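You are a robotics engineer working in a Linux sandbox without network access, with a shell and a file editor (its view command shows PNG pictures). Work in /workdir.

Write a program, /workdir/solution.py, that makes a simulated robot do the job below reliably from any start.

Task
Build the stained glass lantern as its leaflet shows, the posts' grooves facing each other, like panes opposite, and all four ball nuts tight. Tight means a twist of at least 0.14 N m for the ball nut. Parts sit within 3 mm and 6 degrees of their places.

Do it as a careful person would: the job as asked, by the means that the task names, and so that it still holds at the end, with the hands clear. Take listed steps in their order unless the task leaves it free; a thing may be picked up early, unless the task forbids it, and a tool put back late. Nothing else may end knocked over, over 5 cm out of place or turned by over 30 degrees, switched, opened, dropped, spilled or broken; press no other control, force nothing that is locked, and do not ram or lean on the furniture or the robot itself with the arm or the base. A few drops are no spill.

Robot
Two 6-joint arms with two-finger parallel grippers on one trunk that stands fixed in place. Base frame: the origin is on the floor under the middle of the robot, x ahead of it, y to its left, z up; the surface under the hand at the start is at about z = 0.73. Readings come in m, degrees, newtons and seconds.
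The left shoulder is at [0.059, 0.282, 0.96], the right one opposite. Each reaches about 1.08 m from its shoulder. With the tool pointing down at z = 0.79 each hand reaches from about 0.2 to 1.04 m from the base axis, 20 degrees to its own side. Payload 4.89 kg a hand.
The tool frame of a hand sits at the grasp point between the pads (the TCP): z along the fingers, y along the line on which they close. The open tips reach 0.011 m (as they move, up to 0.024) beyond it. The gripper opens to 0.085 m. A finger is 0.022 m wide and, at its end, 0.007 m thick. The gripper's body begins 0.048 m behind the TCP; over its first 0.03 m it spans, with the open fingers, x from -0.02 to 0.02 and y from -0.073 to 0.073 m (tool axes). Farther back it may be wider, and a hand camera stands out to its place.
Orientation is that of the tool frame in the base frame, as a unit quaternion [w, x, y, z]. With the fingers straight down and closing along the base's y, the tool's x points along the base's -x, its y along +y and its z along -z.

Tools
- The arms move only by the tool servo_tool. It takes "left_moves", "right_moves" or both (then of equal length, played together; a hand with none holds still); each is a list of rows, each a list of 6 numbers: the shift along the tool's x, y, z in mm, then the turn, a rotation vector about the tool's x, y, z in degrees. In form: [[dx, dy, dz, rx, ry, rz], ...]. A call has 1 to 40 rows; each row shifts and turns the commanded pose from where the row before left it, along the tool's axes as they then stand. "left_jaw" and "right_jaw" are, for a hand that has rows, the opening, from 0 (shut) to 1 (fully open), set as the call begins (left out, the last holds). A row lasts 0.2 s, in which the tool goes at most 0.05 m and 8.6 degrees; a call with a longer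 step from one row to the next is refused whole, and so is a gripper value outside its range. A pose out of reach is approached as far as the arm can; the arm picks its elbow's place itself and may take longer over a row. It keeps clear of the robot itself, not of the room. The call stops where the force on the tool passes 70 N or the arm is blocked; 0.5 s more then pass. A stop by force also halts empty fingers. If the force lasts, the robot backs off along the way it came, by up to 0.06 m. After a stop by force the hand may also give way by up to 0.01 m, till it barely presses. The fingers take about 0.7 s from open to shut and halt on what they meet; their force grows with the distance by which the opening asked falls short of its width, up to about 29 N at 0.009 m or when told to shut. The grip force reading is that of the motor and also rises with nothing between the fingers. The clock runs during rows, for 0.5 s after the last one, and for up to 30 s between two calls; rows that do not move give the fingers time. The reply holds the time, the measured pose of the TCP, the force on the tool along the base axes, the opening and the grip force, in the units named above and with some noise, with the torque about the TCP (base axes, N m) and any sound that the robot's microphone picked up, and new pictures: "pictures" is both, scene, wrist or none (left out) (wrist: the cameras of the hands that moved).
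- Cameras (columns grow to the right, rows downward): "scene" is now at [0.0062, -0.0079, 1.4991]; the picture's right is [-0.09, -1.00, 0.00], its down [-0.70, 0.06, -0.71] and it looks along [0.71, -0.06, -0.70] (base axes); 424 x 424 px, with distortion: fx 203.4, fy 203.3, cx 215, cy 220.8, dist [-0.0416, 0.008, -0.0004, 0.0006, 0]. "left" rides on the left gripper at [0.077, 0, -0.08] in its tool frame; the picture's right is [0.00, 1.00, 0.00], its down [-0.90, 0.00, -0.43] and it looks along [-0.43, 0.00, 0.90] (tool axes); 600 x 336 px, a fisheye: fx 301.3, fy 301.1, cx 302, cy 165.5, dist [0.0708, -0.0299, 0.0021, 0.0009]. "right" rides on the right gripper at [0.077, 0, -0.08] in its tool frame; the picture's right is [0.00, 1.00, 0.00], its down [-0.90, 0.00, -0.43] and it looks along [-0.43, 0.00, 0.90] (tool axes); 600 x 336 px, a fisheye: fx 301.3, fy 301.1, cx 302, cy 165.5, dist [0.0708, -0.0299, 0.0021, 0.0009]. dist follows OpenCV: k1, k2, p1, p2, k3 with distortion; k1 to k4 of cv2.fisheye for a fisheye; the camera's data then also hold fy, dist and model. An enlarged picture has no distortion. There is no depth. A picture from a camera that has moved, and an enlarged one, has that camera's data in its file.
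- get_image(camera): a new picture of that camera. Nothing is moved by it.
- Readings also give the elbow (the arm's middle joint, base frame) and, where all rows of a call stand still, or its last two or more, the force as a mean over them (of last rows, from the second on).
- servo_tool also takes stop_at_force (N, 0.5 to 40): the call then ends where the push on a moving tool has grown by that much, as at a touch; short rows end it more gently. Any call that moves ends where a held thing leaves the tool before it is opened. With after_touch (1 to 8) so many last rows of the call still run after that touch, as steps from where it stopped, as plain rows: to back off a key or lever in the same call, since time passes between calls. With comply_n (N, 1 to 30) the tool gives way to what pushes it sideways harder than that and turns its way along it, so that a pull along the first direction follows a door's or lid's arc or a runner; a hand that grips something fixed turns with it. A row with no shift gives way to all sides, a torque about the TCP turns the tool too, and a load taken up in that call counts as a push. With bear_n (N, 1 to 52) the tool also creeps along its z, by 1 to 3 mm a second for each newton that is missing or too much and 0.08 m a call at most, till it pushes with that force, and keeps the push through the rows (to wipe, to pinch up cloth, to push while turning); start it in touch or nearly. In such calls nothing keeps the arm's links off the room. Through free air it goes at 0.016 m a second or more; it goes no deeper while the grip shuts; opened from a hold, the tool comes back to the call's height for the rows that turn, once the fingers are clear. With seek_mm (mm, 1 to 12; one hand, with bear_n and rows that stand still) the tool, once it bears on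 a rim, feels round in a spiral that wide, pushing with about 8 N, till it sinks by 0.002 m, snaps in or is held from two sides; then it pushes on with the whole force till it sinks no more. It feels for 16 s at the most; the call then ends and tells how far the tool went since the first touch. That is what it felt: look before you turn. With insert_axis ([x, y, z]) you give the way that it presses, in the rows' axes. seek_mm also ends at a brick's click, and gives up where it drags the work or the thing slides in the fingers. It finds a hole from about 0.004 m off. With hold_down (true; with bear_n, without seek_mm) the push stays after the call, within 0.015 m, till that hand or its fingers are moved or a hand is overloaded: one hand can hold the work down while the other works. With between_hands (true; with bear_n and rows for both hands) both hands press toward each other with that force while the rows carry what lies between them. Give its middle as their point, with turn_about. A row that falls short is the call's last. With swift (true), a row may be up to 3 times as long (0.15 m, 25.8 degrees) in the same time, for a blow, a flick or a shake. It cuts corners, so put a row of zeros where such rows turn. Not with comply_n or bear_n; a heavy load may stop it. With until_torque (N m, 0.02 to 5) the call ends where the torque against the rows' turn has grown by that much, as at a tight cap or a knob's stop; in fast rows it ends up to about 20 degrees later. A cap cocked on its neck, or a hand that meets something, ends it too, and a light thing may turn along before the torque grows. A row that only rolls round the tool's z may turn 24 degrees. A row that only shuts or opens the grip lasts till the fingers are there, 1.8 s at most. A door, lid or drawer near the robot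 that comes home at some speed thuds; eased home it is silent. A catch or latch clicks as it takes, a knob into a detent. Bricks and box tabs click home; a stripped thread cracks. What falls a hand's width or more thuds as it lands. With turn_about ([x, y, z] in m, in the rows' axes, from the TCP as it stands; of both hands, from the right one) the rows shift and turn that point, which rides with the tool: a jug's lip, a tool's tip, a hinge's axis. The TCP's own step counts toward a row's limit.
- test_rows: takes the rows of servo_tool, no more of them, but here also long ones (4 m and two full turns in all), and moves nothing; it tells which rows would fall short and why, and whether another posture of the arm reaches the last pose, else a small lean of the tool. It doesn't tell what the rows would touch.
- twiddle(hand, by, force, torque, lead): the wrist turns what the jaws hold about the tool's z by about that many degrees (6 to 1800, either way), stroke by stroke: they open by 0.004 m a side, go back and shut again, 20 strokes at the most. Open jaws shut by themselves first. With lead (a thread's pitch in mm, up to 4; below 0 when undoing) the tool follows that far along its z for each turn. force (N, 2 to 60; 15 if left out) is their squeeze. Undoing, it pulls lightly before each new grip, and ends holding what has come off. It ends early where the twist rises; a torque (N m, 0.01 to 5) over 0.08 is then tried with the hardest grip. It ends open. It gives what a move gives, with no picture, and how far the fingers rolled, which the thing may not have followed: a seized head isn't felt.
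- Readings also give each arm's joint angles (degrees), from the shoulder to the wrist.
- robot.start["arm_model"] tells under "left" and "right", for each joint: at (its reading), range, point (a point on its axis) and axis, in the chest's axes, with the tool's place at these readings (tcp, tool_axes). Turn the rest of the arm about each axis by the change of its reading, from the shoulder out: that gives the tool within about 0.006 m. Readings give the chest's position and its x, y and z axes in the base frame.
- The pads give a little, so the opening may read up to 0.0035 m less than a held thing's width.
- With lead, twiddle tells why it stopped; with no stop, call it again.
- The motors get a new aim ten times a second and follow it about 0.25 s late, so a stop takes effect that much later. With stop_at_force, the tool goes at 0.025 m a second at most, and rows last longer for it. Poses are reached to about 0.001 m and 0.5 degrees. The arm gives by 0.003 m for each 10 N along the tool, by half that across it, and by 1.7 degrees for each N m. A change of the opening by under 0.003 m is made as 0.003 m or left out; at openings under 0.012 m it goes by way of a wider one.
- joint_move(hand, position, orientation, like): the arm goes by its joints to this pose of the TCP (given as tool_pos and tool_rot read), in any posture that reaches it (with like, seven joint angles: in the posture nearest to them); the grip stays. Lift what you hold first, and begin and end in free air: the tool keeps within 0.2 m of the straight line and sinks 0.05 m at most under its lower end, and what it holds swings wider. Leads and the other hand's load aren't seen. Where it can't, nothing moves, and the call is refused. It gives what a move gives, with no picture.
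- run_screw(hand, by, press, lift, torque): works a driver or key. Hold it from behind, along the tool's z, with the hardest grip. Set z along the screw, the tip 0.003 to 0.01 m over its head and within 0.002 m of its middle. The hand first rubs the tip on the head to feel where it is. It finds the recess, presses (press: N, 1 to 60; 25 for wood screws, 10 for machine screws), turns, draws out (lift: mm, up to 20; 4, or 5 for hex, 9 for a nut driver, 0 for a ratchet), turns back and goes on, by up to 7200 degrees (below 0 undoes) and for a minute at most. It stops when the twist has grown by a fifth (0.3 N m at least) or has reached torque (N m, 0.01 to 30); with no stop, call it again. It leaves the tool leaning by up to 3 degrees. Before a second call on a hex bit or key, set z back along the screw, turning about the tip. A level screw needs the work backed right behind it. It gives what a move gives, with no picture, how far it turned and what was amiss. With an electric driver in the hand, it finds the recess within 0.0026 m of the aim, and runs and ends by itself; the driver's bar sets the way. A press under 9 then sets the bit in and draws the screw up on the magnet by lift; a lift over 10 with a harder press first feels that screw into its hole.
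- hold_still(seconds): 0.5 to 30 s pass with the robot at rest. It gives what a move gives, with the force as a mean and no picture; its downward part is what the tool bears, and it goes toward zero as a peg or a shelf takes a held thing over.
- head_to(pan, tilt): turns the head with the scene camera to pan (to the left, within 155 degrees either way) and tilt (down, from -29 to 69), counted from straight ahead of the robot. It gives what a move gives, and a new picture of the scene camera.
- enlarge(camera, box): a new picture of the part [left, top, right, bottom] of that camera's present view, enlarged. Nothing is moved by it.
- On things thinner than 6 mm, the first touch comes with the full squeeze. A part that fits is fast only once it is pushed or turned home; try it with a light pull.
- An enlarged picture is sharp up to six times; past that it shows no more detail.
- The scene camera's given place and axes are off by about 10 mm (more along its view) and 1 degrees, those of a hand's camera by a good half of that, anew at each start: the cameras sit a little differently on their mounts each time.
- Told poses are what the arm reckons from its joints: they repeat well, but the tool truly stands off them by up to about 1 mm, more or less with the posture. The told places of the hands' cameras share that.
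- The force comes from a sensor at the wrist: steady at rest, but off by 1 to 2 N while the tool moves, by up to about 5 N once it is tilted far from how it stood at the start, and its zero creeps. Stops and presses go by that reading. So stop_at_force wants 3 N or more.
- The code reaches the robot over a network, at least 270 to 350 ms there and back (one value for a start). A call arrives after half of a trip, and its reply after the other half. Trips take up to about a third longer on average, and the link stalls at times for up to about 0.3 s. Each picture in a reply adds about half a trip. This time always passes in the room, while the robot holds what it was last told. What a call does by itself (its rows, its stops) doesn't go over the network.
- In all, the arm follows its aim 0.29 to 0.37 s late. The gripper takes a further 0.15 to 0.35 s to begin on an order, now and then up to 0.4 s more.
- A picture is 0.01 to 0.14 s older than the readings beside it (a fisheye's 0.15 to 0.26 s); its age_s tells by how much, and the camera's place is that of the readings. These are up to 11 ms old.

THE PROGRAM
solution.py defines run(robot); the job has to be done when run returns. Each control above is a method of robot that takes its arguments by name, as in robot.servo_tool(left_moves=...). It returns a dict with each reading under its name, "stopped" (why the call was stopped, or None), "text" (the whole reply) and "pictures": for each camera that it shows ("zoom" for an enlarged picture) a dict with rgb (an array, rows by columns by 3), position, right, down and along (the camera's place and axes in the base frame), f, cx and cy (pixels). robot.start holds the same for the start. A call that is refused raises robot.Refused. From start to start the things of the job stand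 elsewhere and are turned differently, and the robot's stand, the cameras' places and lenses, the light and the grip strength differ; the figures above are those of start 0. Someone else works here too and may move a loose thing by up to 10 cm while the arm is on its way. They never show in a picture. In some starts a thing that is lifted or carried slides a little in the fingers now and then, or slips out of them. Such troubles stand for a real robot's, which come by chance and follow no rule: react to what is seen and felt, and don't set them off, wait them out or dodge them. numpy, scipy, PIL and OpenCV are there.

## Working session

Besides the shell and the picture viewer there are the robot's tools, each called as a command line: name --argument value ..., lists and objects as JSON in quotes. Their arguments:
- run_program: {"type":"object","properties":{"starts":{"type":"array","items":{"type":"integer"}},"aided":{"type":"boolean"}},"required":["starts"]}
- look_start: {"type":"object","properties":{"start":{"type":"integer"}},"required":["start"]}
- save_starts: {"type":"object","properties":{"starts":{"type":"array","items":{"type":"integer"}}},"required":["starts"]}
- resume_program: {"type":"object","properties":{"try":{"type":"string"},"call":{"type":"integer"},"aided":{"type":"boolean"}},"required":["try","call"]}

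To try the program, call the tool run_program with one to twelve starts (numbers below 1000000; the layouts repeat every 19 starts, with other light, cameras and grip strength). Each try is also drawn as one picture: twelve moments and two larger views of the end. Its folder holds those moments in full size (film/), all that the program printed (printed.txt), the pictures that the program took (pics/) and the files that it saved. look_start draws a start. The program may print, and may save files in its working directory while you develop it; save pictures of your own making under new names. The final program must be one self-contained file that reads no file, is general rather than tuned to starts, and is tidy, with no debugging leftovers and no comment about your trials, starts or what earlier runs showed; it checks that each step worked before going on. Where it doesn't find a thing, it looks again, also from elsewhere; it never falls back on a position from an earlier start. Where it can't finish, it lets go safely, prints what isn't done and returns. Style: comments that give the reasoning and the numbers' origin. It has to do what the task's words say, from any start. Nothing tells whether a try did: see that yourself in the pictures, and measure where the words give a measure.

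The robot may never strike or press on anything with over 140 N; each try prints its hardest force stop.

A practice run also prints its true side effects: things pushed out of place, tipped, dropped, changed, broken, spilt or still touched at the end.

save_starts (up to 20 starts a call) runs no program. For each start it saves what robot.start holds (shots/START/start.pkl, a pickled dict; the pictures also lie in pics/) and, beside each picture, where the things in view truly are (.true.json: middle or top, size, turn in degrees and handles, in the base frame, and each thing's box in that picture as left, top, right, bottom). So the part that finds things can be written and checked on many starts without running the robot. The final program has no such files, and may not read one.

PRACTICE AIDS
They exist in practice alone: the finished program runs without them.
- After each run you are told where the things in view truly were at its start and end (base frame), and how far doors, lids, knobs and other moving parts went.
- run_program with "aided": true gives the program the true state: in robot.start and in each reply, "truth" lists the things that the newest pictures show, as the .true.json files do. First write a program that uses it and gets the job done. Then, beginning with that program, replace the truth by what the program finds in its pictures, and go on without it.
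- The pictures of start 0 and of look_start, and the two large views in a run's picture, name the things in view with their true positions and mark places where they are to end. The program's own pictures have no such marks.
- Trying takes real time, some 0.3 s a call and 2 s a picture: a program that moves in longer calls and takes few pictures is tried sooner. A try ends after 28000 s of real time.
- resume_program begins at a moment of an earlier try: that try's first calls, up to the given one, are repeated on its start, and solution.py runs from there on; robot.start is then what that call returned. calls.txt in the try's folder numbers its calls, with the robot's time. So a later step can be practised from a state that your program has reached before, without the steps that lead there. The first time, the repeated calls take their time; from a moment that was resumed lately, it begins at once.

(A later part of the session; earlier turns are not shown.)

```bash
cd /workdir && cat src/h_scene.py
```

```text
# ---------------------------------------------------------------- knowing the table

class Bench:
    """The two hands, the parts, and where everything is."""

    def __init__(self, robot):
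        self.robot, self.room = robot, Room()
        self.left, self.right = Hand(robot, 'left', self.room), Hand(robot, 'right', self.room)
        self.left.other, self.right.other = self.right, self.left
        self.active = self.left
        self.base, self.dish, self.light, self.frame, self.roof = (
            Part(kind, kind) for kind in ('base', 'dish', 'light', 'frame', 'roof'))
        self.posts, self.panes, self.nuts = ([Part(kind, f'{kind} {n}') for n in (1, 2, 3, 4)] for kind in ('post', 'pane', 'nut'))
        self.parts = [self.base, self.dish, self.light, *self.posts, *self.panes, self.frame, *self.nuts, self.roof]
        self.overview = self.rack = None
        self.back = self.side = None        # x and y of the two walls

    def use(self, hand):
        """Only one arm is over the table at a time."""
        if self.active is not hand:
            self.active.park()
            self.active = hand
        return hand

    def lay(self, part, T):
        """Notes where a part is. What is built in goes along with the base."""
        part.pose = T
        self.room.put(part.name, T, part.kind.boxes)
        for other in self.parts if part is self.base else ():
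            if other.seat is not None:
                self.lay(other, T @ other.seat)

    def around(self, part, reach=170):
        """The bulk of the other parts near this one, which may hide some of it."""
        return join([NOTHING] + [p.kind.bulk.placed(p.pose) for p in self.parts
                                 if p is not part and p.pose is not None and p.held is None and p.seat is None
                                 and norm(at(p.pose) - at(part.pose)) < reach])

    def lantern(self):
        """The base and what is built in, in the base's frame. Glass and polished brass only hide things."""
        shapes = [BASE]
        for part in self.parts:
            if part.seat is not None:
                shapes.append((part.kind.shape if part.type in ('dish', 'post', 'frame') else part.kind.bulk).placed(part.seat))
        return join(shapes)

    # ---- the first look

    def scan(self, hand, y, rows=((930, 25), (650, 10), (370, 0))):
        """Pictures of a strip of the table, 750 mm wide, from a height that clears all but the walls."""
        pictures = []
        for x, slant in rows:
            views = [hand.viewpoint(np.array([x, y, TABLE]), 430 / np.cos(np.radians(slant + more)), yaw, slant + more)
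                     for yaw, more in ((0, 0), (0, -12), (-90, 0), (90, 0), (180, 15))]
            view = next((T for T in views if self.use(hand).route(T, 85)), None)
            if view is not None:
                hand.travel(view, 85)
                pictures += [hand.picture([left, 0, left + 220, 220]) for left in (85, 295)]
        if not pictures:
            raise Trouble(f'the {hand.side} hand has no place to look from')
        hand.wood = table_tint(pictures) if hand.wood is None else hand.wood
        return pictures

    def survey(self):
        self.left.park()
        self.active = self.right
        pictures = self.scan(self.right, -290)
        pictures += self.scan(self.left, 140)
        self.note_room(Overview(pictures), 15)
        if not self.spot(self.base, self.tidy(Overview(pictures))):
            self.search(self.left, self.base)
        # Nothing else is known yet, so the hands keep above the height of the tallest part.
        self.room.put('unknown', shift(z=TABLE), [(200, 1200, -800, 800, 0, 165)])
        for hand in (self.left, self.right):
            self.calibrate(self.use(hand))
        self.room.remove('unknown')
        self.room.put_table(min(self.left.table, self.right.table) - 0.5)
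        self.overview = Overview(pictures)
        self.note_room(self.overview, 3)
        view = self.tidy(Overview(pictures))
        self.note_rack(view)
        for part in (self.frame, self.roof, self.dish, self.light, *self.nuts):
            self.spot(part, self.tidy(view))
        self.note_tray()

    def note_room(self, view, margin):
        self.back, self.side, sheets = room_limits(view)
        self.room.put('walls', np.eye(4), [(self.back - margin, 2000, -1500, 1500, 0, 2000),
                                           (-500, 2000, -1500, self.side + margin, 0, 2000)])
        for n in range(3):
            self.room.remove(f'leaflet {n}')
        for n, (T, half) in enumerate(sheets[:3]):
            # A leaflet leans back from its foot, on a stand.
            self.room.put(f'leaflet {n}', T, [(LEAFLET_LEAN * z - margin, 250, -half - margin, half + margin, z, z + 80)
                                              for z in (0, 80, 160, 240)])

    def note_rack(self, view):
        for attempt in range(3):
            found = [s for s in view.spots(*LOOKS['rack'], least=0.35) if s[2] > self.base.pose[1, 3]]      # it stands on the left
            if found:
                break
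            view = self.tidy(Overview(self.scan(self.left, (220, 60)[attempt % 2], ((800, 10), (600, 0), (420, 0)))))
        else:
            raise Trouble('the posts were not found')
        _, x, y, yaw = found[0]
        rack = flat((x, y, TABLE + BOARD), yaw)
        # The panes stand on that side of the posts on which their board goes on.
        board = view.layer('board', BOARD)[0]
        rack = max((rack, rack @ spin(Z, 180)), key=lambda T: board[np.linalg.norm(view.grid - apply(T, (60, 0, 0))[:2], axis=2) < 22].mean())
        self.lay_rack(rack)
        for post, peg in zip(self.posts, PEGS):
            self.lay(post, rack @ shift(0, peg))
        # All that stands beyond the rack belongs to someone else.
        edge = apply(rack, [(x, y, 0) for x in RACK[0][:2] for y in RACK[0][2:4]])[:, 1].max()
        self.room.put('other kit', shift(z=TABLE), [(200, 1200, edge + 35, 900, 0, 160)])

    def lay_rack(self, T):
        self.rack = T
        self.room.put('rack', T, RACK)
        for pane, peg in zip(self.panes, PEGS):
            pane.slot = T @ shift(ROWS, peg)
            self.lay(pane, pane.slot)

    def refine_rack(self, post):
        """A post on its peg tells the board's place better than the overview did."""
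        yaw = yaw_of(self.rack) + wrap(yaw_of(post.pose) - yaw_of(self.rack), 90)
        T = flat(at(post.pose), yaw) @ shift(0, -PEGS[self.posts.index(post)])
        if not post.astray and norm(at(T) - at(self.rack)) < 20:
            self.lay_rack(T)

    def note_tray(self):
        if self.frame.pose is not None:
            view = Overview(self.overview.pictures, at(self.frame.pose), 300, 2.0)
            for _, x, y, yaw in view.spots(*LOOKS['tray'], least=0.3)[:1]:
                seen = [p for p in view.pictures if p.hand is self.right]
                tray = fit_pose(seen, box(*TRAY), flat((x, y, self.right.table), yaw), (8, 8, 0.5, 0.1, 0.1, 3), (24, 12, 6, 4))[0]
                tray = max((tray, tray @ spin(Z, 180)), key=lambda T: (inv(T) @ self.frame.pose)[0, 3])
                self.room.put('tray', tray, [TRAY] + TRAY_BARS)

    def calibrate(self, hand):
        """Finds how the camera sits on its hand: only the true mount makes all views of the base agree."""
        def scene(x):
            base = BASE.placed(self.base.pose @ nudge(x[6:]))
            return [(base + p.cover()).placed(inv(p.tool @ MOUNT @ nudge(x[:6]))) for p in pictures]
        for attempt in range(3):
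            pictures = []
            for yaw, slant in ((0, 25), (60, 0), (130, 25), (0, -5), (-70, 25), (-140, 5)):
                hand.look(apply(self.base.pose, (0, 0, 50)), 290, yaw + 20 * attempt, slant, 30)
                pictures.append(hand.picture_of(self.base.outline(), 1.3))
            spread = (10, 10, 12, 0.6, 0.6, 0.6, 12, 12, 2, 0.2, 0.2, 4)
            x, quality = fit(pictures, scene, spread, (60, 40, 24, 12, 6, 3, 3), spacing=7)
            if np.sort(quality)[1] > 0.6:
                hand.mount = MOUNT @ nudge(x[:6])
                self.lay(self.base, self.base.pose @ nudge(x[6:]))
                hand.table = self.base.pose[2, 3]
                return
            self.search(hand, self.base)
        raise Trouble(f'the {hand.side} camera could not be calibrated')

    # ---- finding one part

    def tidy(self, view, but=None):
        """Hides all in an overview that is known, except the boards and one part with what is built on it."""
        sought = [p.name for p in self.parts if p is but or but is self.base and p.seat is not None]
        for name, boxes in self.room.things.items():
            if name not in ('table', 'trunk', 'walls', 'tray', 'rack', 'unknown', *sought):
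                view.hide(boxes)
        return view

    def spot(self, part, view, lift=0):
        """Looks for a part in an overview: on the table, or lifted by the lantern. Of several like it,
        it takes the one nearest to where it was; a place that has twice proved wrong is passed over."""
        looks = [look for look in LOOKS if look.endswith(part.type)]
        if part is self.base:           # what is built on it hides it more and more
            looks = ['base'] + ['posted base'] * any(p.seat is not None for p in self.posts) + ['framed base'] * (self.frame.seat is not None)
        found = [(*s, look) for look in looks for s in view.spots(LOOKS[look][0], np.add(LOOKS[look][1], lift), *LOOKS[look][2:])
                 if NEAR_EDGE < s[1] < self.back and s[2] > self.side and sum(norm(s[1:3] - place) < 25 for place in part.tried) < 2
                 and (not lift or norm(s[1:3] - at(self.base.pose)[:2]) < 85)]
        found = [s for s in found if s[0] > 0.8 * max(found)[0]]
        if found:
            _, x, y, yaw, look = max(found) if part.pose is None else min(found, key=lambda s: norm(s[1:3] - at(part.pose)[:2]))
            part.tried.append(np.array([x, y]))
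            if part is self.base or look == 'standing post':
                self.lay(part, flat((x, y, TABLE + lift), yaw if part.pose is None else yaw_of(part.pose) + wrap(yaw - yaw_of(part.pose), 90)))
            else:
                R = attitudes(part, yaw)[0]
                self.lay(part, pose((x, y, TABLE + lift + LOOKS[look][1][0]) - R @ part.kind.middle, R))
        return bool(found)

    def spot_near(self, hand, part, near, yaw):
        """Looks for a part round a place on the table, and on the lantern if that stands there."""
        try:
            hand.look(near, 400, yaw, 12, 85)
        except Blind:
            return False
        pictures = [hand.picture([left, 0, left + 300, 300]) for left in (60, 240)]
        if self.spot(part, self.tidy(Overview(pictures, near, 260), part)):
            return True
        if part is self.base or norm(near - at(self.base.pose)) > 160:
            return False
        view = Overview(pictures, at(self.base.pose), 200)
        for other in self.parts:
            if other.seat is not None and other.type in ('nut', 'dish') and part.type == 'nut':
                view.hide(self.room.things[other.name])
        return any(self.spot(part, view, lift) for lift in ([PLATE], [NUT_Z - 10, PLATE])[self.posts[0].seat is not None])

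    def search(self, hand, part, attempt=0):
        """Looks for a part round where it was last seen, then over the whole table from other places."""
        part.astray, part.lost = True, False
        if part.pose is not None:
            near = apply(part.pose, part.kind.middle) * [1, 1, 0] + Z * TABLE
            if any(self.spot_near(hand, part, near, yaw - 70 * attempt) for yaw in (0, 100)):
                return
        for y in (-280, -60, 160):
            if self.spot(part, self.tidy(Overview(self.scan(hand, y, ((900, 20), (700, 0), (520, 0), (340, 0)))), part)):
                return
        part.tried = []
        raise Trouble(f'the {part.name} was not found')

    def measure(self, hand, part, attempt):
        """Measures a part in two close views, a quarter turn apart; says whether it is where it was expected."""
        tall = tilt_of(part.pose) < {'post': 10, 'pane': 45}.get(part.type, 0)
        target = apply(part.pose, part.kind.middle + Z * 35 * tall)
        distance = {'base': 330, 'frame': 240, 'post': 240, 'pane': 240}.get(part.type, 200) + 40 * part.astray
        yaw = (yaw_of(part.pose) if part.type == 'pane' else hand.yaw()) + 40 * attempt
        pictures, slant = [], 30 if part.type == 'nut' else 20       # from above, a nut's two ends look alike
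        for yaws in ((yaw, yaw + 180), (yaw - 90, yaw + 90)):
            hand.look(target, distance, min(yaws, key=lambda a: abs(wrap(a - hand.yaw() / 2))), slant, 85,
                      (part.name,), [p.camera for p in pictures])
            pictures.append(hand.picture_of(part.outline(margin=22 if part.astray else 10)))
        others = self.around(part)
        if part is self.base:
            T, quality = fit_pose(pictures, self.lantern(), part.pose, (10, 10, 1, 0.2, 0.2, 4), (60, 40, 24, 12, 6, 3),
                                  others=others, spacing=7)
        elif tall:
            T, quality = (measure_post if part.type == 'post' else measure_pane)(part, pictures, others)
        else:
            T, quality = measure_small(part, pictures, others, self.room)
        if quality < 0.5:
            return False
        self.lay(part, T)
        if part.type == 'post':
            self.refine_rack(part)
        part.tried = []
        return part.type != 'pane' or self.read_pane(part, colours(part, pictures, others))

    def locate(self, hand, part):
        """Finds a loose part and measures it. Where this hand cannot look, the other one does."""
        last, placed = part.pose, not part.lost
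        try:
            for attempt in range(5):
                if part.pose is None or part.lost or attempt > (part.type == 'pane'):
                    self.search(self.use(hand), part, attempt // 2)
                for eye in (hand, hand.other):
                    with suppress(Blind):
                        if self.measure(self.use(eye), part, attempt):
                            return self.use(hand)
                        break
            raise Trouble(f'the {part.name} was not recognised')
        except Trouble:         # the next search is to begin where this one did
            part.pose = last
            self.room.put(part.name, last, part.kind.boxes if placed and last is not None else [])
            raise

    def read_pane(self, pane, seen):
        """Keeps the first good view of a pane's colours. Once it has fallen, they tell which pane it is and which end is its top."""
        pane.slot = pane.slot if pane.astray else pane.pose
        if np.isfinite(seen[..., 0]).sum() < 30:
            return pane.colours is not None and not pane.astray
        if pane.colours is None:
            pane.colours = seen
        elif pane.astray:
            known = [(p.colours, x, z) for p in self.panes if p.colours is not None for x in (1, -1) for z in (1, -1)]
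            pane.colours, _, z = min(known, key=lambda k: np.ma.masked_invalid(np.abs(seen[::k[1], ::k[2]] - k[0])).mean() or 9)
            if z < 0:
                self.lay(pane, pane.pose @ shift(z=PANE_H) @ spin(Y, 180))
        return True
```

```bash
cd /workdir && cat src/i_handling.py
```

```text
# ---------------------------------------------------------------- taking parts and setting them down

TOUCH = 4.0             # N: a push that the wrist sensor tells from its own 1 to 2 N of error
EMPTY = np.zeros((0, 4))


class Handler(Bench):

    def fingers_room(self, hand, part, T, grasp):
        """The gap round a hand that shuts on a part at the tool pose T, or opens and leaves it.
        It is taken a little way back, as the finger tips are meant to come close to what lies under them."""
        gaps = [hand.clearance(T @ shift(z=-min(grasp.spare, 4)), grasp.width, (part.name,), EMPTY)]
        for back in (min(grasp.spare, 4), 20, 45):
            if gaps[-1] > 0:
                gaps.append(hand.clearance(T @ shift(z=-back), part.kind.wide(grasp.width), (part.name,), EMPTY))
        return min(gaps)

    def choose_grasp(self, hand, part, grasps):
        """The best of these grasps, or None. Room of up to 4 mm counts most, then a short way."""
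        scored = []
        for grasp in grasps:
            T, wide = part.pose @ grasp.pose, part.kind.wide(grasp.width)
            gap = self.fingers_room(hand, part, T, grasp)
            if gap > 1.5 and hand.clearance(shift(z=40) @ T, grasp.width, (part.name,)) > 1.5:
                beside = hand.clearance(T, wide, (part.name, 'table', 'tray', 'rack'))
                tried = sum(norm(at(T) - at(M)) < 12 and abs(T[:3, 1] @ M[:3, 1]) > 0.992 for M in part.missed)
                scored.append((grasp.cost + 12 * tried - 2 * min(gap, 4) - 0.3 * min(beside, 12) + hand.effort(T) / 25,
                               len(scored), grasp))
        for _, _, grasp in sorted(scored)[:8]:
            if hand.route(part.pose @ grasp.pose @ shift(z=-45), part.kind.wide(grasp.width)):
                return grasp
        return None

    def close_on(self, hand, part, grasp):
        """Goes to a part, sees that it is still there, and shuts the fingers on it."""
        wide = part.kind.wide(grasp.width)
        hand.travel(part.pose @ grasp.pose @ shift(z=-45), wide, 3)
        picture = hand.picture_of(part.outline(margin=6))
        T, quality = follow(part, picture, part.pose, (1, 1, 0.3, 0.3, 0.3, 0.7), others=self.around(part))
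        if quality < 0.4:
            raise Trouble(f'the {part.name} is no longer where it was')
        goal = T @ grasp.pose
        hand.line(goal @ shift(z=-24), 10, rest=2, stop_at_force=8)
        if not hand.stopped:
            hand.settle(goal @ shift(z=-24), (0, 0, 20), 0.4, 5)
            hand.line(hand.pose @ shift(z=(inv(hand.pose) @ goal)[2, 3]), 1.5, rest=2, stop_at_force=TOUCH)
        short = (inv(hand.pose) @ goal)[2, 3]
        log(' short', '%.1f' % short, grasp[1:], hand.stopped is not None)
        part.missed.append(goal)
        if hand.stopped and short > grasp.spare:
            hand.line(hand.pose @ shift(z=short - 45), 10)
            raise Trouble(f'the fingers met something at the {part.name}')
        if hand.stopped or short > 0.8:
            hand.line(hand.pose @ shift(z=-0.7 if hand.stopped else short - 0.3), rest=1)
        hand.rest(opening=0)
        # The pads give, so the opening reads up to 3.5 mm short.
        if not -4.5 < hand.opening - grasp.width < 2.5:
            hand.rest(opening=wide)
            hand.line(hand.pose @ shift(z=-45), 15)
            raise Trouble(f'the fingers missed the {part.name}')
        miss = at(inv(hand.pose) @ goal)
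        part.held = part.taken = shift(miss[0], 0, miss[2]) @ inv(grasp.pose)
        part.width, part.missed = grasp.width, []

    def centre(self, hand, part):
        """Takes a standing nut again a quarter turn on. Each pinch pushes it onto the fingers' midline,
        so after two its place between them is known better than from any picture."""
        first, wide = hand.pose, part.kind.wide(part.width)
        for turn in (90, -90):
            if all(hand.clearance(first @ shift(z=-2) @ spin(Z, turn * k), wide, (part.name,)) > 0.5 for k in np.linspace(0, 1, 7)):
                hand.rest(opening=wide)
                hand.line(first @ spin(Z, turn), turn=8.5, rest=2)
                hand.rest(opening=0)
                drift = at(inv(hand.pose) @ first)
                part.held = part.taken = pose((drift[0], 0, drift[2] + part.held[2, 3]), part.held)
                return

    def take(self, hand, part, grasp):
        self.close_on(hand, part, grasp)
        if part.type == 'nut' and tilt_of(hand.pose @ part.held) < 2 and tilt_of(hand.pose) > 178:
            self.centre(hand, part)
        self.room.remove(part.name)
        hand.carry(part)
        hand.move((0, 0, 40), 5, rest=2)
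        hand.rise_clear()
        self.check_held(hand, part)

    def check_held(self, hand, part):
        """Measures how the part sits in the fingers now. A poor picture changes nothing."""
        if hand.opening < max(part.width - 5.5, 2):
            raise Lost('the fingers are empty')
        seen = [(part.held, 0)]
        for side in (12, -24, 0):
            hand.carry()
            held, quality = measure_held(part, hand.picture_of(part.outline(hand.pose @ part.held, 6)))
            hand.carry(part)
            # What lies behind a pane can feign its ends, so a slide counts once it shows before a second background.
            alike = [q for other, q in seen if part.width != PANE_T or norm(at(held) - at(other)) < 2.5]
            if alike:
                part.held = held if max(quality, *alike) > 0.35 else part.held
                return hand.carry(part)
            seen.append((held, quality + 0.3 * (abs(held[0, 3] - part.held[0, 3]) < 3)))        # straight down is the likely way
            hand.move(side * hand.pose[:3, 1] + 8 * Z, rest=3)

    def let_go(self, hand, part):
        part.pose, part.held = hand.pose @ part.held, None
        hand.carry()
        hand.rest(opening=part.kind.wide(part.width))

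    def free_spots(self, hand, radius):
        """Places on the bare table that both hands reach with ease; roomy ones near this hand first."""
        view = self.overview
        bare = cv2.medianBlur((view.layer('bare', 0)[0] > 0.5).astype(np.uint8), 7)
        room = cv2.distanceTransform(bare, cv2.DIST_L2, 5)[::12, ::12].ravel() * view.step
        spots = np.c_[view.grid[::12, ::12].reshape(-1, 2), np.full(len(room), hand.table)]
        room = np.minimum(room + 15, self.room.gaps(np.c_[spots + 8 * Z, np.zeros(len(room))], ('table',))) - radius
        open_air = self.room.gaps(np.c_[spots + 200 * Z, np.zeros(len(room))], ('table',))
        reach = np.array([np.linalg.norm((spots - h.arm.foot)[:, :2], axis=1) for h in (hand, hand.other)])
        cost = (np.linalg.norm(spots - at(hand.pose), axis=1) / 10 - np.minimum(room, 60) - np.minimum(open_air, 250) / 2
                + np.maximum(reach[1] - 740, 0) / 4)
        apart = np.min([np.linalg.norm((spots - at(h.parking))[:, :2], axis=1) for h in (hand, hand.other)], axis=0)
        cost += np.maximum(280 - apart, 0)
        fair = [k for k in np.argsort(cost) if room[k] > 25 and 340 < reach[0, k] < 740][::3]
        for k in fair:          # near a wall, an elbow may keep a hand from standing upright
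            cramped = [max(h.clearance(hand_pose(spots[k] + 40 * Z, yaw), 20, (), EMPTY) for yaw in (0, 180)) < 8 for h in (hand, hand.other)]
            cost[k] += np.dot(cramped, (500, 40))
        return spots[sorted(fair, key=cost.item)[:20]]

    def set_down(self, hand, part):
        """Sets the held part on a free place of the table, upright if the grasp lets it.
        If there is none, it goes back to where it was taken; a pane that is held by its faces, into its slot."""
        hand.rise_clear()
        grasp = part.grasp()
        for tilt, landing in landings(part.kind, grasp) if part.width != PANE_T else ():
            landing = shift(*-apply(landing, part.kind.middle) * [1, 1, 0]) @ landing
            for spot in self.free_spots(hand, np.linalg.norm(part.outline(landing)[:, :2], axis=1).max()):
                poses = [flat(spot, yaw) @ landing @ grasp.pose for yaw in range(0, 360, 20)]
                poses = [T for T in poses if self.fingers_room(hand, part, T, grasp) > 3
                         and hand.clearance(shift(z=25) @ T) > 15 and hand.arm.allowed(hand.arm.joints(T), 8)]
                for T in sorted(poses, key=hand.effort)[:3]:
                    if hand.route(shift(z=25) @ T):
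                        self.lower(hand, part, T)
                        return self.note_landing(hand, part, tilt)
        home = part.slot if part.width == PANE_T else part.pose
        self.lower(hand, part, home @ grasp.pose)
        self.lay(part, home)

    def lower(self, hand, part, T):
        """Takes the held part to the tool pose T, the last millimetres by feel, and lets go."""
        hand.travel(shift(z=25) @ T)
        for aside in (1.5, -3, 4.5, -6, 7.5, -9) * (part.width == PANE_T):      # a pane feels for the gap between its rails
            if not hand.move((0, 0, T[2, 3] + 7 - hand.pose[2, 3]), 0.7, stop_at_force=3):
                break
            hand.move(4 * Z)
            hand.move(aside * T[:3, 1], rest=2)
        if not hand.move((0, 0, T[2, 3] + 5 - hand.pose[2, 3]), 3, stop_at_force=TOUCH):
            hand.move((0, 0, -8), 0.5, stop_at_force=3)
        self.let_go(hand, part)
        hand.line(hand.pose @ shift(z=-45), 10)

    def note_landing(self, hand, part, tilt):
        if tilt <= part.kind.rocks:
            part.pose = pose((*apply(part.pose, part.kind.middle)[:2], hand.table), levelled(part.pose, part.kind, Z))
        part.astray = True
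        self.lay(part, part.pose)

    def bring_out(self, hand, part):
        """Takes a part in any way that it can be taken and sets it down in the open; says whether it could."""
        for _ in range(1 + (part.type == 'post' and tilt_of(part.pose) > 45)):
            grasps = []
            for grasp in leaning_grasps(part):
                tilt, T = next(landings(part.kind, grasp), (None, None))
                if tilt is not None and (part.type != 'pane' or grasp.width > PANE_T):
                    cost = tilt / 7 + 15 * (tilt > part.kind.rocks) + max(135 - tilt_of(T @ grasp.pose), 0) / 10
                    grasps.append(grasp._replace(cost=grasp.cost + cost))
            grasp = self.choose_grasp(hand, part, grasps)
            if grasp:
                self.take(hand, part, grasp)
                self.set_down(hand, part)
                return True
            if part.type == 'post':         # its two ends are alike
                part.pose = part.pose @ shift(z=POST_H) @ spin(unit((1, 1, 0)), 180)
        return False

    def meeting_pose(self, giver, pane):
        """A pose in the air in which the giver can hold out a pane and the other hand has most room to take it."""
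        taker, grasp, options = giver.other, pane.grasp(), []
        for place in ((460, 0, 1000), (560, 0, 1020)):
            for T in (pose(place, rot(Z * yaw) @ rot(X * tilt)) for yaw in range(0, 360, 30) for tilt in (-45, -25, 25, 45)):
                if giver.clearance(T @ grasp.pose) > 20:
                    giver.stand_by(T @ grasp.pose)
                    room = max(min(taker.clearance(T @ g.pose @ shift(z=-back)) for back in (0, 45)) for g in pane.kind.grasps)
                    own_side = (T @ grasp.pose)[1, 2] * giver.arm.sign       # so that it can leave again
                    options += [(tilt_of(T) / 5 - min(room, 70) - 20 * min(own_side, 0.5), len(options), T)] * int(room > 5)
        for _, _, T in sorted(options):
            if giver.route(T @ grasp.pose):
                return T
        raise Trouble(f'the hands have no place to pass the {pane.name} on')

    def giving_grasps(self, pane):
        """Grasps by a pane's edges that keep the gripper below its middle and the camera below its top."""
        return [g._replace(cost=g.cost + abs(g.pose[2, 3] - PANE_H / 2) / 10) for g in leaning_grasps(pane)
                if g.width == PANE_W and (apply(g.pose, [(0, 0, 0), -100 * Z, at(MOUNT)])[:, 2] < (60, 60, PANE_H)).all()]

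    def hand_over(self, giver, pane):
        """Picks a lying pane up by its edges, and has the other hand take it by its faces; says whether it could."""
        taker = giver.other
        grasp = self.choose_grasp(self.use(giver), pane, self.giving_grasps(pane))
        if grasp is None:
            return False
        self.take(giver, pane, grasp)
        giver.travel(self.meeting_pose(giver, pane) @ pane.grasp().pose, rest=3)
        self.check_held(giver, pane)
        giver.stand_by()
        home, pane.pose = pane.pose, giver.pose @ pane.held
        try:
            grasp = self.choose_grasp(taker, pane, pane.kind.grasps)
            if grasp is None:
                raise Trouble(f'the {taker.side} hand cannot get at the {pane.name}')
            self.close_on(taker, pane, grasp)
        except Trouble:
            pane.pose = home
            taker.park()
            raise
        pane.pose, self.active = pane.slot, taker
        giver.carry()
        giver.rest(opening=85)
        giver.line(giver.pose @ shift(z=-60), 10)
        giver.stand_by()
        taker.stand_by()
        giver.park()
        self.check_held(taker, pane)
        return True

    def shoving_poses(self, part, way):
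        """(cost, tool pose) from which the shut finger tips can move a part this way. A small part is pushed from
        behind. A pane is too thin for that, so they bear on its face and drag it."""
        middle, body = apply(part.pose, part.kind.middle), apply(part.pose, part.kind.shape.vertices)
        for lean, yaw in product((0 * Y, -20 * Y, -35 * Y, -25 * X, 25 * X), range(0, 360, 90)):
            T = pose((0, 0, 0), rot(lean)) @ hand_pose((0, 0, 0), heading(way) + yaw) @ shift(z=-tip_z(0))
            balls = moved_balls(T, hand_balls(0))
            low = balls[:, 2] - balls[:, 3]
            if part.type == 'pane':
                for x, z in product((0, -20, 20), (0, -30, 30)):
                    spot = apply(part.pose, (x, 0, PANE_H / 2 + z))
                    yield norm(lean) / 4 + np.hypot(x, z) / 5, shift(*spot + Z * (8 - low.min())) @ T
            else:
                for tips in (body[:, 2].min() + 2, middle[2] + 2, body[:, 2].max() - 4):
                    front = (balls[:, :3] @ way + balls[:, 3])[low - low.min() < body[:, 2].max() - tips].max()
                    behind = middle - way * (((middle - body) @ way).max() + front + 3)
                    yield norm(lean) / 4 + abs(tips - middle[2]), shift(*behind[:2], tips - low.min()) @ T

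    def shove(self, hand, part):
        """Moves a low part that the fingers cannot get round to where there is more room beside it and over it;
        says whether it could."""
        balls, options = moved_balls(shift(z=2) @ part.pose, part.kind.balls * [1, 1, 1, 0.7]), []
        fallen = balls * [1, 1, 0, 1] + [0, 0, balls[:, 2].min(), 0]        # once it is off what it leans on
        above = np.r_[apply(part.pose, part.kind.middle) + 150 * Z, 0][None]

        def gap(body, way):
            return self.room.gaps(body + np.r_[way, 0], ('table', part.name)).min()
        for way in (rot(Z * angle) @ X for angle in range(0, 360, 15)):
            ends = []
            for far in range(9, 100 if part.type == 'pane' else 55, 9):
                if gap(balls, way * far) < min(gap(balls, 0 * way), 3) - 1:
                    break
                ends += [(min(2 * gap(fallen, way * far), 40) + min(gap(above, way * far), 120) / 3, far)] * (far > 20)
            if ends:
                room, far = max(ends)
                options += [(cost + hand.effort(T) / 10 - room, T, way, far) for cost, T in self.shoving_poses(part, way)
                            if hand.clearance(T, 0, (part.name,)) > 1.5]
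        for _, start, way, far in sorted(options, key=lambda option: option[0]):
            if (all(hand.clearance(shift(*way * far * k + up * Z) @ start, 0, (part.name,)) > 1.5
                    for k, up in ((0.25, 0), (0.5, 0), (0.75, 0), (1, 0), (1, 30))) and hand.route(shift(z=30) @ start)):
                hand.travel(shift(z=30) @ start, 0, 4)
                if hand.line(start, 3, stop_at_force=TOUCH):
                    hand.move(2 * Z)
                elif part.type != 'pane':
                    hand.move(far * way, 4, rest=1, stop_at_force=2 * TOUCH)
                elif hand.move(-14 * Z, 0.5, stop_at_force=3):
                    hand.move(far * way, 2.5, bear_n=TOUCH)
                log(' shoved', way, far, F(hand))
                self.lay(part, shift(*way * max((at(hand.pose) - at(start)) @ way, 0)) @ part.pose)
                part.astray = True
                hand.move(30 * Z - 3 * way)
                return True
        return False
```

```bash
cd /workdir && cat src/j_job.py src/k_run.py
```

```text
# ---------------------------------------------------------------- building the lantern

TIGHT = 0.2             # N m: the 0.14 that the task asks for, and a margin for the sensor
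SITE = 66 + 110         # half the base's width, and a hand's


def turns(seat, step):
    return [seat @ spin(Z, yaw) for yaw in range(0, 360, step)]


def corner(k, z):
    """The k-th rod, turned so that +x and +y point to its two neighbours."""
    return spin(Z, 90 * k) @ shift(-ROD_AT, -ROD_AT, z)


# For each kind: its seats in the frame of the base; how far over its seat it meets what guides it; and the
# step by which to feel for the mouth of those guides, which is about the play that it has in them.
Fitting = namedtuple('Fitting', 'seats entry feel')
FITTINGS = {
    'dish': Fitting(turns(shift(z=PLATE), 15), RING, 0.6),
    'light': Fitting(turns(shift(z=PLATE + 2.2), 15), 9.1, 1.0),
    'post': Fitting([corner(k, PLATE) for k in range(4)], ROD_TOP - PLATE, 1.5),
    'pane': Fitting([T for k in range(4) for T in turns(spin(Z, 90 * k) @ shift(0, -ROD_AT, PLATE), 180)], POST_H, 0.9),
    'frame': Fitting(turns(shift(z=FRAME_Z), 90), ROD_TOP - FRAME_Z, 1.0),
    'nut': Fitting([T for k in range(4) for T in turns(corner(k, NUT_Z), 20)], ROD_TOP - NUT_Z, 0.9),
    'roof': Fitting(turns(shift(z=NUT_Z - ROOF_PLUG), 90), ROOF_PLUG, 1.0),
}


def release_height(part):
    """How far over its seat a part is let go: the dish's rim keeps the fingers from following the light all the way."""
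    return 2.5 if part.type == 'light' else 0


def hover(part, seat):
    """The height over its seat at which a part is clear of the rods and nuts."""
    return (NUT_Z + 25 if part.type == 'roof' else ROD_TOP) - seat[2, 3] + 14


class Builder(Handler):

    def seats(self, part):
        """The seats that are still free for a part. A pane goes opposite its like, and beside the others."""
        built = [p for p in self.parts if p.type == part.type and p.seat is not None]
        seats = [T for T in FITTINGS[part.type].seats if all(norm(at(T) - at(p.seat)) > 20 for p in built)]
        if part.type == 'pane' and built:
            # Tulip panes are mostly yellow and red, diamond panes white and blue.
            warmth = {pane: np.nanmean(pane.colours[..., 1]) for pane in self.panes}
            divide = (min(warmth.values()) + max(warmth.values())) / 2
            like = (warmth[part] > divide) == (warmth[built[0]] > divide)
            seats = [T for T in seats if (abs(T[:3, 0] @ built[0].seat[:3, 0]) > 0.5) == like]
        return seats

    def seat_room(self, hand, part, seat, grasp):
        """The gap round the hand on the way from over the rods down to a seat."""
        T = self.base.pose @ seat @ grasp.pose
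        gap = hand.clearance(shift(z=hover(part, seat)) @ T, grasp.width, (part.name,), EMPTY)
        return gap if gap < 0 else min(gap, self.fingers_room(hand, part, shift(z=release_height(part)) @ T, grasp))

    def fits(self, hand, part, grasp):
        return any(self.seat_room(hand, part, seat, grasp) > 1.5 for seat in self.seats(part))

    def choose_seat(self, hand, part):
        grasp = part.grasp()
        scored = []
        for seat in self.seats(part):
            gap, T = self.seat_room(hand, part, seat, grasp), self.base.pose @ seat @ grasp.pose
            if gap > 0.5:
                beside = hand.clearance(shift(z=15) @ T, part.kind.wide(part.width), (), EMPTY)
                scored.append((hand.effort(T) / 25 - min(gap, 4) - 0.3 * min(beside, 14), len(scored), seat))
        if not scored:
            raise Trouble(f'the {part.name} cannot be brought to its place as it is held')
        return min(scored)[2]

    def fetch(self, hand, part):
        """Gets a part into the hand in a way that lets it be built in; from an awkward place by way of a free one."""
        for _ in range(5):
            far = [0 if part.pose is None else norm((at(part.pose) - h.arm.foot)[:2]) for h in (hand, hand.other)]
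            if far[0] > max(far[1], 880):
                self.fetch_for(hand, part)
            self.locate(self.use(hand), part)
            grasps = part.kind.grasps if tilt_of(part.pose) < 45 else []
            grasp = self.choose_grasp(hand, part, [g for g in grasps if self.fits(hand, part, g)])
            if grasp:
                return self.take(hand, part, grasp)
            if part.type == 'pane' and not grasps:
                if self.hand_over(hand.other, part):
                    return
                self.clear_round(shift(*apply(part.pose, part.kind.middle)), 120, [self.roof, *self.nuts])
            if not self.bring_out(self.use(hand), part) and not self.shove(hand, part):
                self.fetch_for(hand, part)
        raise Trouble(f'the {part.name} does not come to lie well')

    def fetch_for(self, hand, part):
        """Has the other hand bring a part to where this one can take it."""
        self.locate(self.use(hand.other), part)
        if not self.bring_out(hand.other, part) and not self.shove(hand.other, part):
            raise Trouble(f'neither hand can get at the {part.name}')

    def see_lantern(self, hand):
        """Measures the lantern from where the hand is; says whether it is about where it was."""
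        picture = hand.picture_of(self.base.outline(), 1.15)
        T, quality = fit_pose([picture], self.lantern(), self.base.pose, (2, 2, 1, 0.15, 0.15, 1), (24, 12, 6, 3),
                              others=self.around(self.base))
        if quality > 0.5:
            self.lay(self.base, T)
        return quality > 0.5

    def over(self, part, seat, height):
        """The tool pose that puts the held part at a height over its seat."""
        return self.base.pose @ shift(z=height) @ seat @ inv(part.held)

    def height(self, hand, part, seat):
        return (inv(self.base.pose @ seat) @ hand.pose @ part.held)[2, 3]

    def line_up(self, hand, part):
        """Brings the held part over a free seat, and returns that."""
        for _ in range(3):
            seat = self.choose_seat(hand, part)
            hand.travel(self.over(part, seat, hover(part, seat)), rest=3)
            if self.see_lantern(hand):
                return seat
            self.locate(hand, self.base)
        raise Trouble('the lantern is not where it was seen')

    def aim(self, hand, part, seat):
        """Lowers the held part to just over the mouth of its guides. Part and lantern are measured
        from the same pose of the hand, so what the arm and the camera's mount are off by cancels out."""
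        self.check_held(hand, part)
        loose = part.type == 'nut' and (abs(part.held[0, 3]) > 4.5 or part.held[2, 3] > tip_z(part.width) + 8.5)
        if loose or self.seat_room(hand, part, seat, part.grasp()) < 0:
            raise Trouble(f'the {part.name} has slid too far in the fingers')
        poses = between(hand.pose, self.over(part, seat, hover(part, seat)), 10, 4)
        if hand.play(poses + between(poses[-1], self.over(part, seat, FITTINGS[part.type].entry + 7), 8, 4)):
            raise Trouble(f'the {part.name} met something over the lantern')
        hand.rest()
        if part.width != PANE_T:        # so near its groove, a pane's end does not stand out
            self.check_held(hand, part)
        self.see_lantern(hand)

    def withdraw(self, hand, part, seat):
        """Draws the part straight up out of its guides, with less force than would lift the lantern."""
        way = hover(part, seat) - self.height(hand, part, seat)
        hand.move(self.base.pose[:3, 2] * max(way, 0), 4, rest=2, stop_at_force=8)

    def sink(self, hand, part, seat, height, step, force=TOUCH):
        """Lowers the part to a height over its seat; says whether it got there without a push.
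        The tool strays by half a degree, so every 20 mm the part's foot is set back on its line and its lean
        is taken out. The line yields to a push from the side by what the arm gives, 0.15 mm a newton."""
        up, line, calm = self.base.pose[:3, 2], at(hand.pose @ part.held), hand.force
        for _ in range(10):
            way, foot = self.height(hand, part, seat) - height, at(hand.pose @ part.held)
            if way < 0.7:
                break
            push = (hand.force - calm) * [1, 1, 0]
            line = line + 0.15 * push * (norm(push) > 1.2)
            aside = np.cross(up, np.cross(line + 0.15 * push - foot, up))
            lean = rotvec(self.over(part, seat, 0) @ inv(hand.pose))
            goal = pose(foot + 0.7 * aside - min(way, 20) * up, rot(0.7 * lean * (norm(lean) > 0.25))) @ shift(*-foot) @ hand.pose
            if hand.line(goal, step, rest=1, stop_at_force=force) or norm(hand.force - calm) > force + 1:
                return False
        return True

    def probe(self, hand, part, seat, n, top, bottom):
        """The n-th try at the mouth of the guides, on widening rings round the place that the pictures gave.
        The arm stops a third of a second late, so it is slow wherever the part may meet an edge."""
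        aside = shift(*rot(Z * 137.5 * n) @ X * FITTINGS[part.type].feel * ((n > 0) + (n > 6)))
        hand.settle(aside @ self.over(part, seat, top), at(part.held), 0.25)
        return self.sink(hand, part, seat, bottom, 0.5)

    def enter(self, hand, part, seat):
        """Feels the part into its guides: it is in when it gets well below their rim."""
        entry = FITTINGS[part.type].entry
        end, rim = release_height(part), entry - 1
        for n in range(19):
            free = self.probe(hand, part, seat, n, max(rim, entry) + 2.5, max(entry - 6, end or -3))
            height = self.height(hand, part, seat)
            if free or height < rim - np.clip(entry / 3 - 0.2, 0.7, 3) - (n > 0):
                return
            rim = max(rim, height)
            hand.move((0, 0, max(rim, entry) + 2 - height), 2, rest=1)
            if n % 3 == 2:          # the bumps may have turned it in the fingers
                self.withdraw(hand, part, seat)
                self.aim(hand, part, seat)
        raise Trouble(f'the {part.name} does not go in')

    def touch_rod(self, hand, part, seat):
        """Sets a nut's underside on the rod's end, beside its mouth. The pictures leave open how far off the nut is
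        along their line of sight. The height of this touch tells that, and with it where the nut is sideways."""
        entry = FITTINGS['nut'].entry
        hand.move(hand.pose[:3, 1] * 5.5, rest=1)
        if self.sink(hand, part, seat, entry - 6, 0.5):
            raise Trouble(f'the {part.name} does not meet the rod')
        sight = at(part.held) - at(hand.mount)
        log(' touch', '%.2f' % (self.height(hand, part, seat) - entry), at(part.held))
        part.held = shift(*sight / sight[2] * (self.height(hand, part, seat) - entry)) @ part.held
        hand.move((0, 0, 2.5), 2, rest=2)

    def start_nut(self, hand, part, seat):
        """Sets a nut on its rod. It stops 4 mm in, where its thread begins; on the rod's chamfer, 2 mm in at the most."""
        for first in (1, 5, 9, 13):
            self.touch_rod(hand, part, seat)
            rim, calm = FITTINGS['nut'].entry, hand.force
            for n in (0, *range(first, first + 4)):
                if self.probe(hand, part, seat, n, rim + 2.5, 1):
                    break
                depth = rim - self.height(hand, part, seat)
                if depth > 2.8:
                    return
                rim -= min(depth, 0)
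                hand.move((0, 0, max(depth, 0) + 2), 2, rest=3)
                if hand.force[2] < calm[2] - 1.5:       # it pulls, so the thread has caught it after all
                    hand.move((0, 0, -max(depth, 0) - 2), 2)
                    return
            self.withdraw(hand, part, seat)
            self.aim(hand, part, seat)
        raise Trouble(f'the {part.name} does not go onto its rod')

    def push_home(self, hand, part, seat):
        """Pushes harder where the part binds, but first gives way to the side: 6 N up there tip the lantern."""
        end, calm = release_height(part), hand.force
        for force in (6, 6, 9, 13, 17):
            if self.sink(hand, part, seat, end + 5, 2.5, force):
                self.sink(hand, part, seat, end or -4, 0.5)
            if self.height(hand, part, seat) < end + 3:
                return
            if norm((hand.force - calm)[:2]) > 2:
                hand.move((hand.force - calm) * [0.15, 0.15, 0] + Z, rest=3)
            if norm((hand.force - calm)[:2]) > 4:
                break
        # A long part that has slid unseen is home that much sooner; the pictures will tell.
        if self.height(hand, part, seat) > {'pane': 22, 'post': 8}.get(part.type, 0):
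            raise Trouble(f'the {part.name} sticks on its way down')

    def screw_down(self, hand, part):
        """Turns a nut till the wrist feels it tight, and says whether it does. The thread is an M6, with a lead of 1 mm."""
        part.pose, part.held = hand.pose @ part.held, None
        hand.carry()
        for _ in range(5):
            hand.read(self.robot.twiddle(hand=hand.side, by=1080, force=15, torque=TIGHT, lead=1.0))
            log(' twiddle', '%.1f %d' % (hand.pose[2, 3], hand.arm.joints(hand.pose)[5]), [l for l in hand.text.split('\n') if not l.startswith(('left_', 'right_', 'chest', 'head', 'time'))])
            if 'torque asked for' in (hand.stopped or ''):
                return True
            if hand.opening < 5:
                break
        return False

    def sits(self, hand, part, seat):
        """Whether the pictures show the part in this seat: first from where the hand is, then from two sides."""
        for attempt in range(3):
            if attempt:
                hand.look(apply(self.base.pose @ seat, part.kind.middle), 260, hand.yaw() + 90, 12, hand.opening)
            if not self.see_lantern(hand):
                continue
            T = self.base.pose @ seat
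            found, quality = follow(part, hand.picture_of(part.outline(T, 8)), T, (0.7, 0.7, 1.5, 1, 1, 1.5),
                                    others=self.lantern().placed(self.base.pose))
            log(' sits', part.name, 'q %.2f' % quality, at(inv(T) @ found), rotvec(inv(T) @ found))
            if quality > 0.5 and norm((at(found) - at(T)) * [1, 1, 0.6]) < 3 and tilt_of(inv(T) @ found) < 4:
                return True
        return False

    def insert(self, hand, part):
        """Puts the held part into a seat, and lets go."""
        seat, home = self.line_up(hand, part), True
        try:
            self.aim(hand, part, seat)
            (self.start_nut if part.type == 'nut' else self.enter)(hand, part, seat)
            if FITTINGS[part.type].entry > 10:
                self.push_home(hand, part, seat)
        except Lost:                # it may well have fallen into its seat
            if part.type == 'nut':
                raise
        except Trouble:
            self.withdraw(hand, part, seat)
            raise
        if part.type == 'nut':
            home = self.screw_down(hand, part)
            hand.rest(opening=part.kind.wide(part.width))
        else:
            self.let_go(hand, part)
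        hand.move((0, 0, 45), 8, rest=2)
        if not home or not self.sits(hand, part, seat):
            self.lay(part, self.base.pose @ seat)
            raise Trouble(f'the {part.name} is not in its seat')
        part.seat = seat
        self.lay(part, self.base.pose @ seat)

    def empty_hand(self):
        """Sets down whatever is still held."""
        hand = self.active
        for part in [p for p in self.parts if p.held is not None]:
            try:
                if hand.opening > max(part.width - 5.5, 2):
                    return self.set_down(hand, part)
            except Lost:
                pass
            home = part.pose
            self.let_go(hand, part)
            hand.move((0, 0, 45))
            part.astray = part.lost = True
            if norm((at(part.pose) - at(home))[:2]) < 20:       # it may have dropped straight back
                self.lay(part, home)
                part.lost = False

    def leave(self):
        """Takes the hand away. What it could not set down anywhere, it lets go of just over the table."""
        hand = self.active
        for part in [p for p in self.parts if p.held is not None]:
            hand.move((0, 0, hand.table - lowest(hand.pose, hand.load)), 5, stop_at_force=TOUCH)
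            self.let_go(hand, part)
            hand.move((0, 0, 60))
        hand.park()

    def attempt(self, part, again):
        """One try at building a part in. A pane is hard to set down, so it gets a second try in the same grip."""
        if again and part.held is not None and part.width == PANE_T and self.active.opening > 2:
            return self.insert(self.active, part)
        self.empty_hand()
        for pane in self.panes if part.type == 'pane' else ():
            if pane.colours is None:
                self.locate(self.use(self.left), pane)
        hands = (self.left, self.right) if part.type in ('post', 'pane') else (self.right, self.left)
        for hand in hands:
            if any(self.fits(hand, part, grasp) for grasp in part.kind.grasps):
                self.fetch(hand, part)
                return self.insert(hand, part)
        raise Trouble(f'neither hand has room at the place of the {part.name}')

    def build_in(self, parts):
        """Builds in like parts. One that has failed twice waits for the others, which may be in its way."""
        failures = {part: 0 for part in parts}
        while failures:
            part = min(failures, key=lambda p: failures[p] // 2)
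            if failures[part] == 7:
                raise Trouble(f'the {part.name} could not be built in')
            try:
                log('#####', part.name)
                self.attempt(part, failures[part] % 2)
                del failures[part]
                save_state(self, part.name)
            except Trouble as trouble:
                print(f'{part.name}: {trouble}')
                log('TROUBLE', part.name, trouble, pp(self.active.pose))
                failures[part] += 1

    # ---- the base

    def in_reach(self, T):
        """Whether the lantern can be built with its base at T: the left hand, on whose side the panes stand, reaches
        all their seats, one hand or the other each rod, and a hand's camera can swing round each nut."""
        def reaches(hand, part, seat):
            return any(hand.arm.allowed(hand.arm.joints(T @ shift(z=hover(part, seat)) @ seat @ grasp.pose), 6)
                       for grasp in part.kind.grasps)
        swing = np.array([(*apply(corner(k, NUT_Z + 117) @ spin(Z, yaw), 85 * X), 25) for k in range(4) for yaw in range(0, 360, 30)])
        return (all(reaches(self.left, self.panes[0], seat) for seat in FITTINGS['pane'].seats)
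                and all(any(reaches(h, self.posts[0], seat) for h in (self.left, self.right)) for seat in FITTINGS['post'].seats)
                and self.room.gaps(moved_balls(T, swing)).min() > 5)

    def clear_round(self, middle, reach, parts):
        """Sets those of these parts in the open that lie loose within a square round a place."""
        for part in parts:
            if part.pose is not None and part.seat is None and np.abs(apply(inv(middle), at(part.pose))[:2]).max() < reach:
                try:
                    self.locate(self.use(self.right), part)
                    self.bring_out(self.right, part)
                except Trouble as trouble:
                    print(f'{part.name}: {trouble}')
                    self.empty_hand()

    def slide_base(self):
        """Slides the base toward the robot: as little as will do, on a free way."""
        base = self.base
        hand = self.use(min((self.left, self.right), key=lambda h: norm(at(base.pose) - h.arm.foot)))
        self.locate(hand, base)

        def gap(way):
            return self.room.gaps(moved_balls(shift(*way) @ base.pose, base.kind.balls), ('table', base.name)).min()
        ways = [rot(Z * angle) @ X * -far for far in range(10, 150, 5) for angle in sorted(range(-70, 71, 10), key=abs)]
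        way = next((w for w in ways if self.in_reach(shift(*w - 8 * unit(w)) @ base.pose)
                    and all(gap(w * k) > min(gap(w * 0) - 1, 15) for k in (0.25, 0.5, 0.75, 1))), None)
        if way is None:
            nearer = [p for p in (self.dish, self.light, self.roof, *self.nuts) if p.pose is not None and p.pose[0, 3] < base.pose[0, 3]]
            return self.clear_round(base.pose, SITE, nearer)
        # Drawn by the rod that leads, it does not swing round.
        grasp = self.choose_grasp(hand, base, [g._replace(cost=-(base.pose[:3, :3] @ at(g.pose)) @ unit(way) / 5)
                                               for g in base.kind.grasps])
        if grasp is None:
            raise Trouble('the hand cannot get at a rod')
        self.close_on(hand, base, grasp)
        hand.move(way, 3, rest=2, stop_at_force=20)
        log(' slid', way, F(hand))
        self.let_go(hand, base)
        self.lay(base, base.pose)
        hand.move((0, 0, 60), 8)
        self.locate(hand, base)

    def make_ready(self):
        """Brings the base within reach, and the nuts away from it: once the lantern stands, it hides them and bars the hand."""
        self.clear_round(self.base.pose, SITE, self.nuts)
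        for _ in range(5):
            if self.in_reach(self.base.pose):
                return
            try:
                self.slide_base()
            except Trouble as trouble:
                print(f'base: {trouble}')
        if not self.in_reach(self.base.pose):
            raise Trouble('the base cannot be brought within reach')


def run(robot):
    builder = Builder(robot)
    try:
        builder.survey()
        builder.make_ready()
        # The leaflet's order.
        for parts in ([builder.dish], [builder.light], builder.posts, builder.panes, [builder.frame], builder.nuts, [builder.roof]):
            builder.build_in(parts)
    except (Trouble, robot.Refused) as trouble:
        print(f'Stopped: {trouble}.')
    for step in (builder.empty_hand, builder.leave):
        try:
            step()
        except (Trouble, robot.Refused) as trouble:
            print(f'While leaving: {trouble}.')
    missing = [part.name for part in builder.parts[1:] if part.seat is None]
    print('Not built in: ' + ', '.join(missing) + '.' if missing else 'The lantern is built, and all four nuts are tight.')
```

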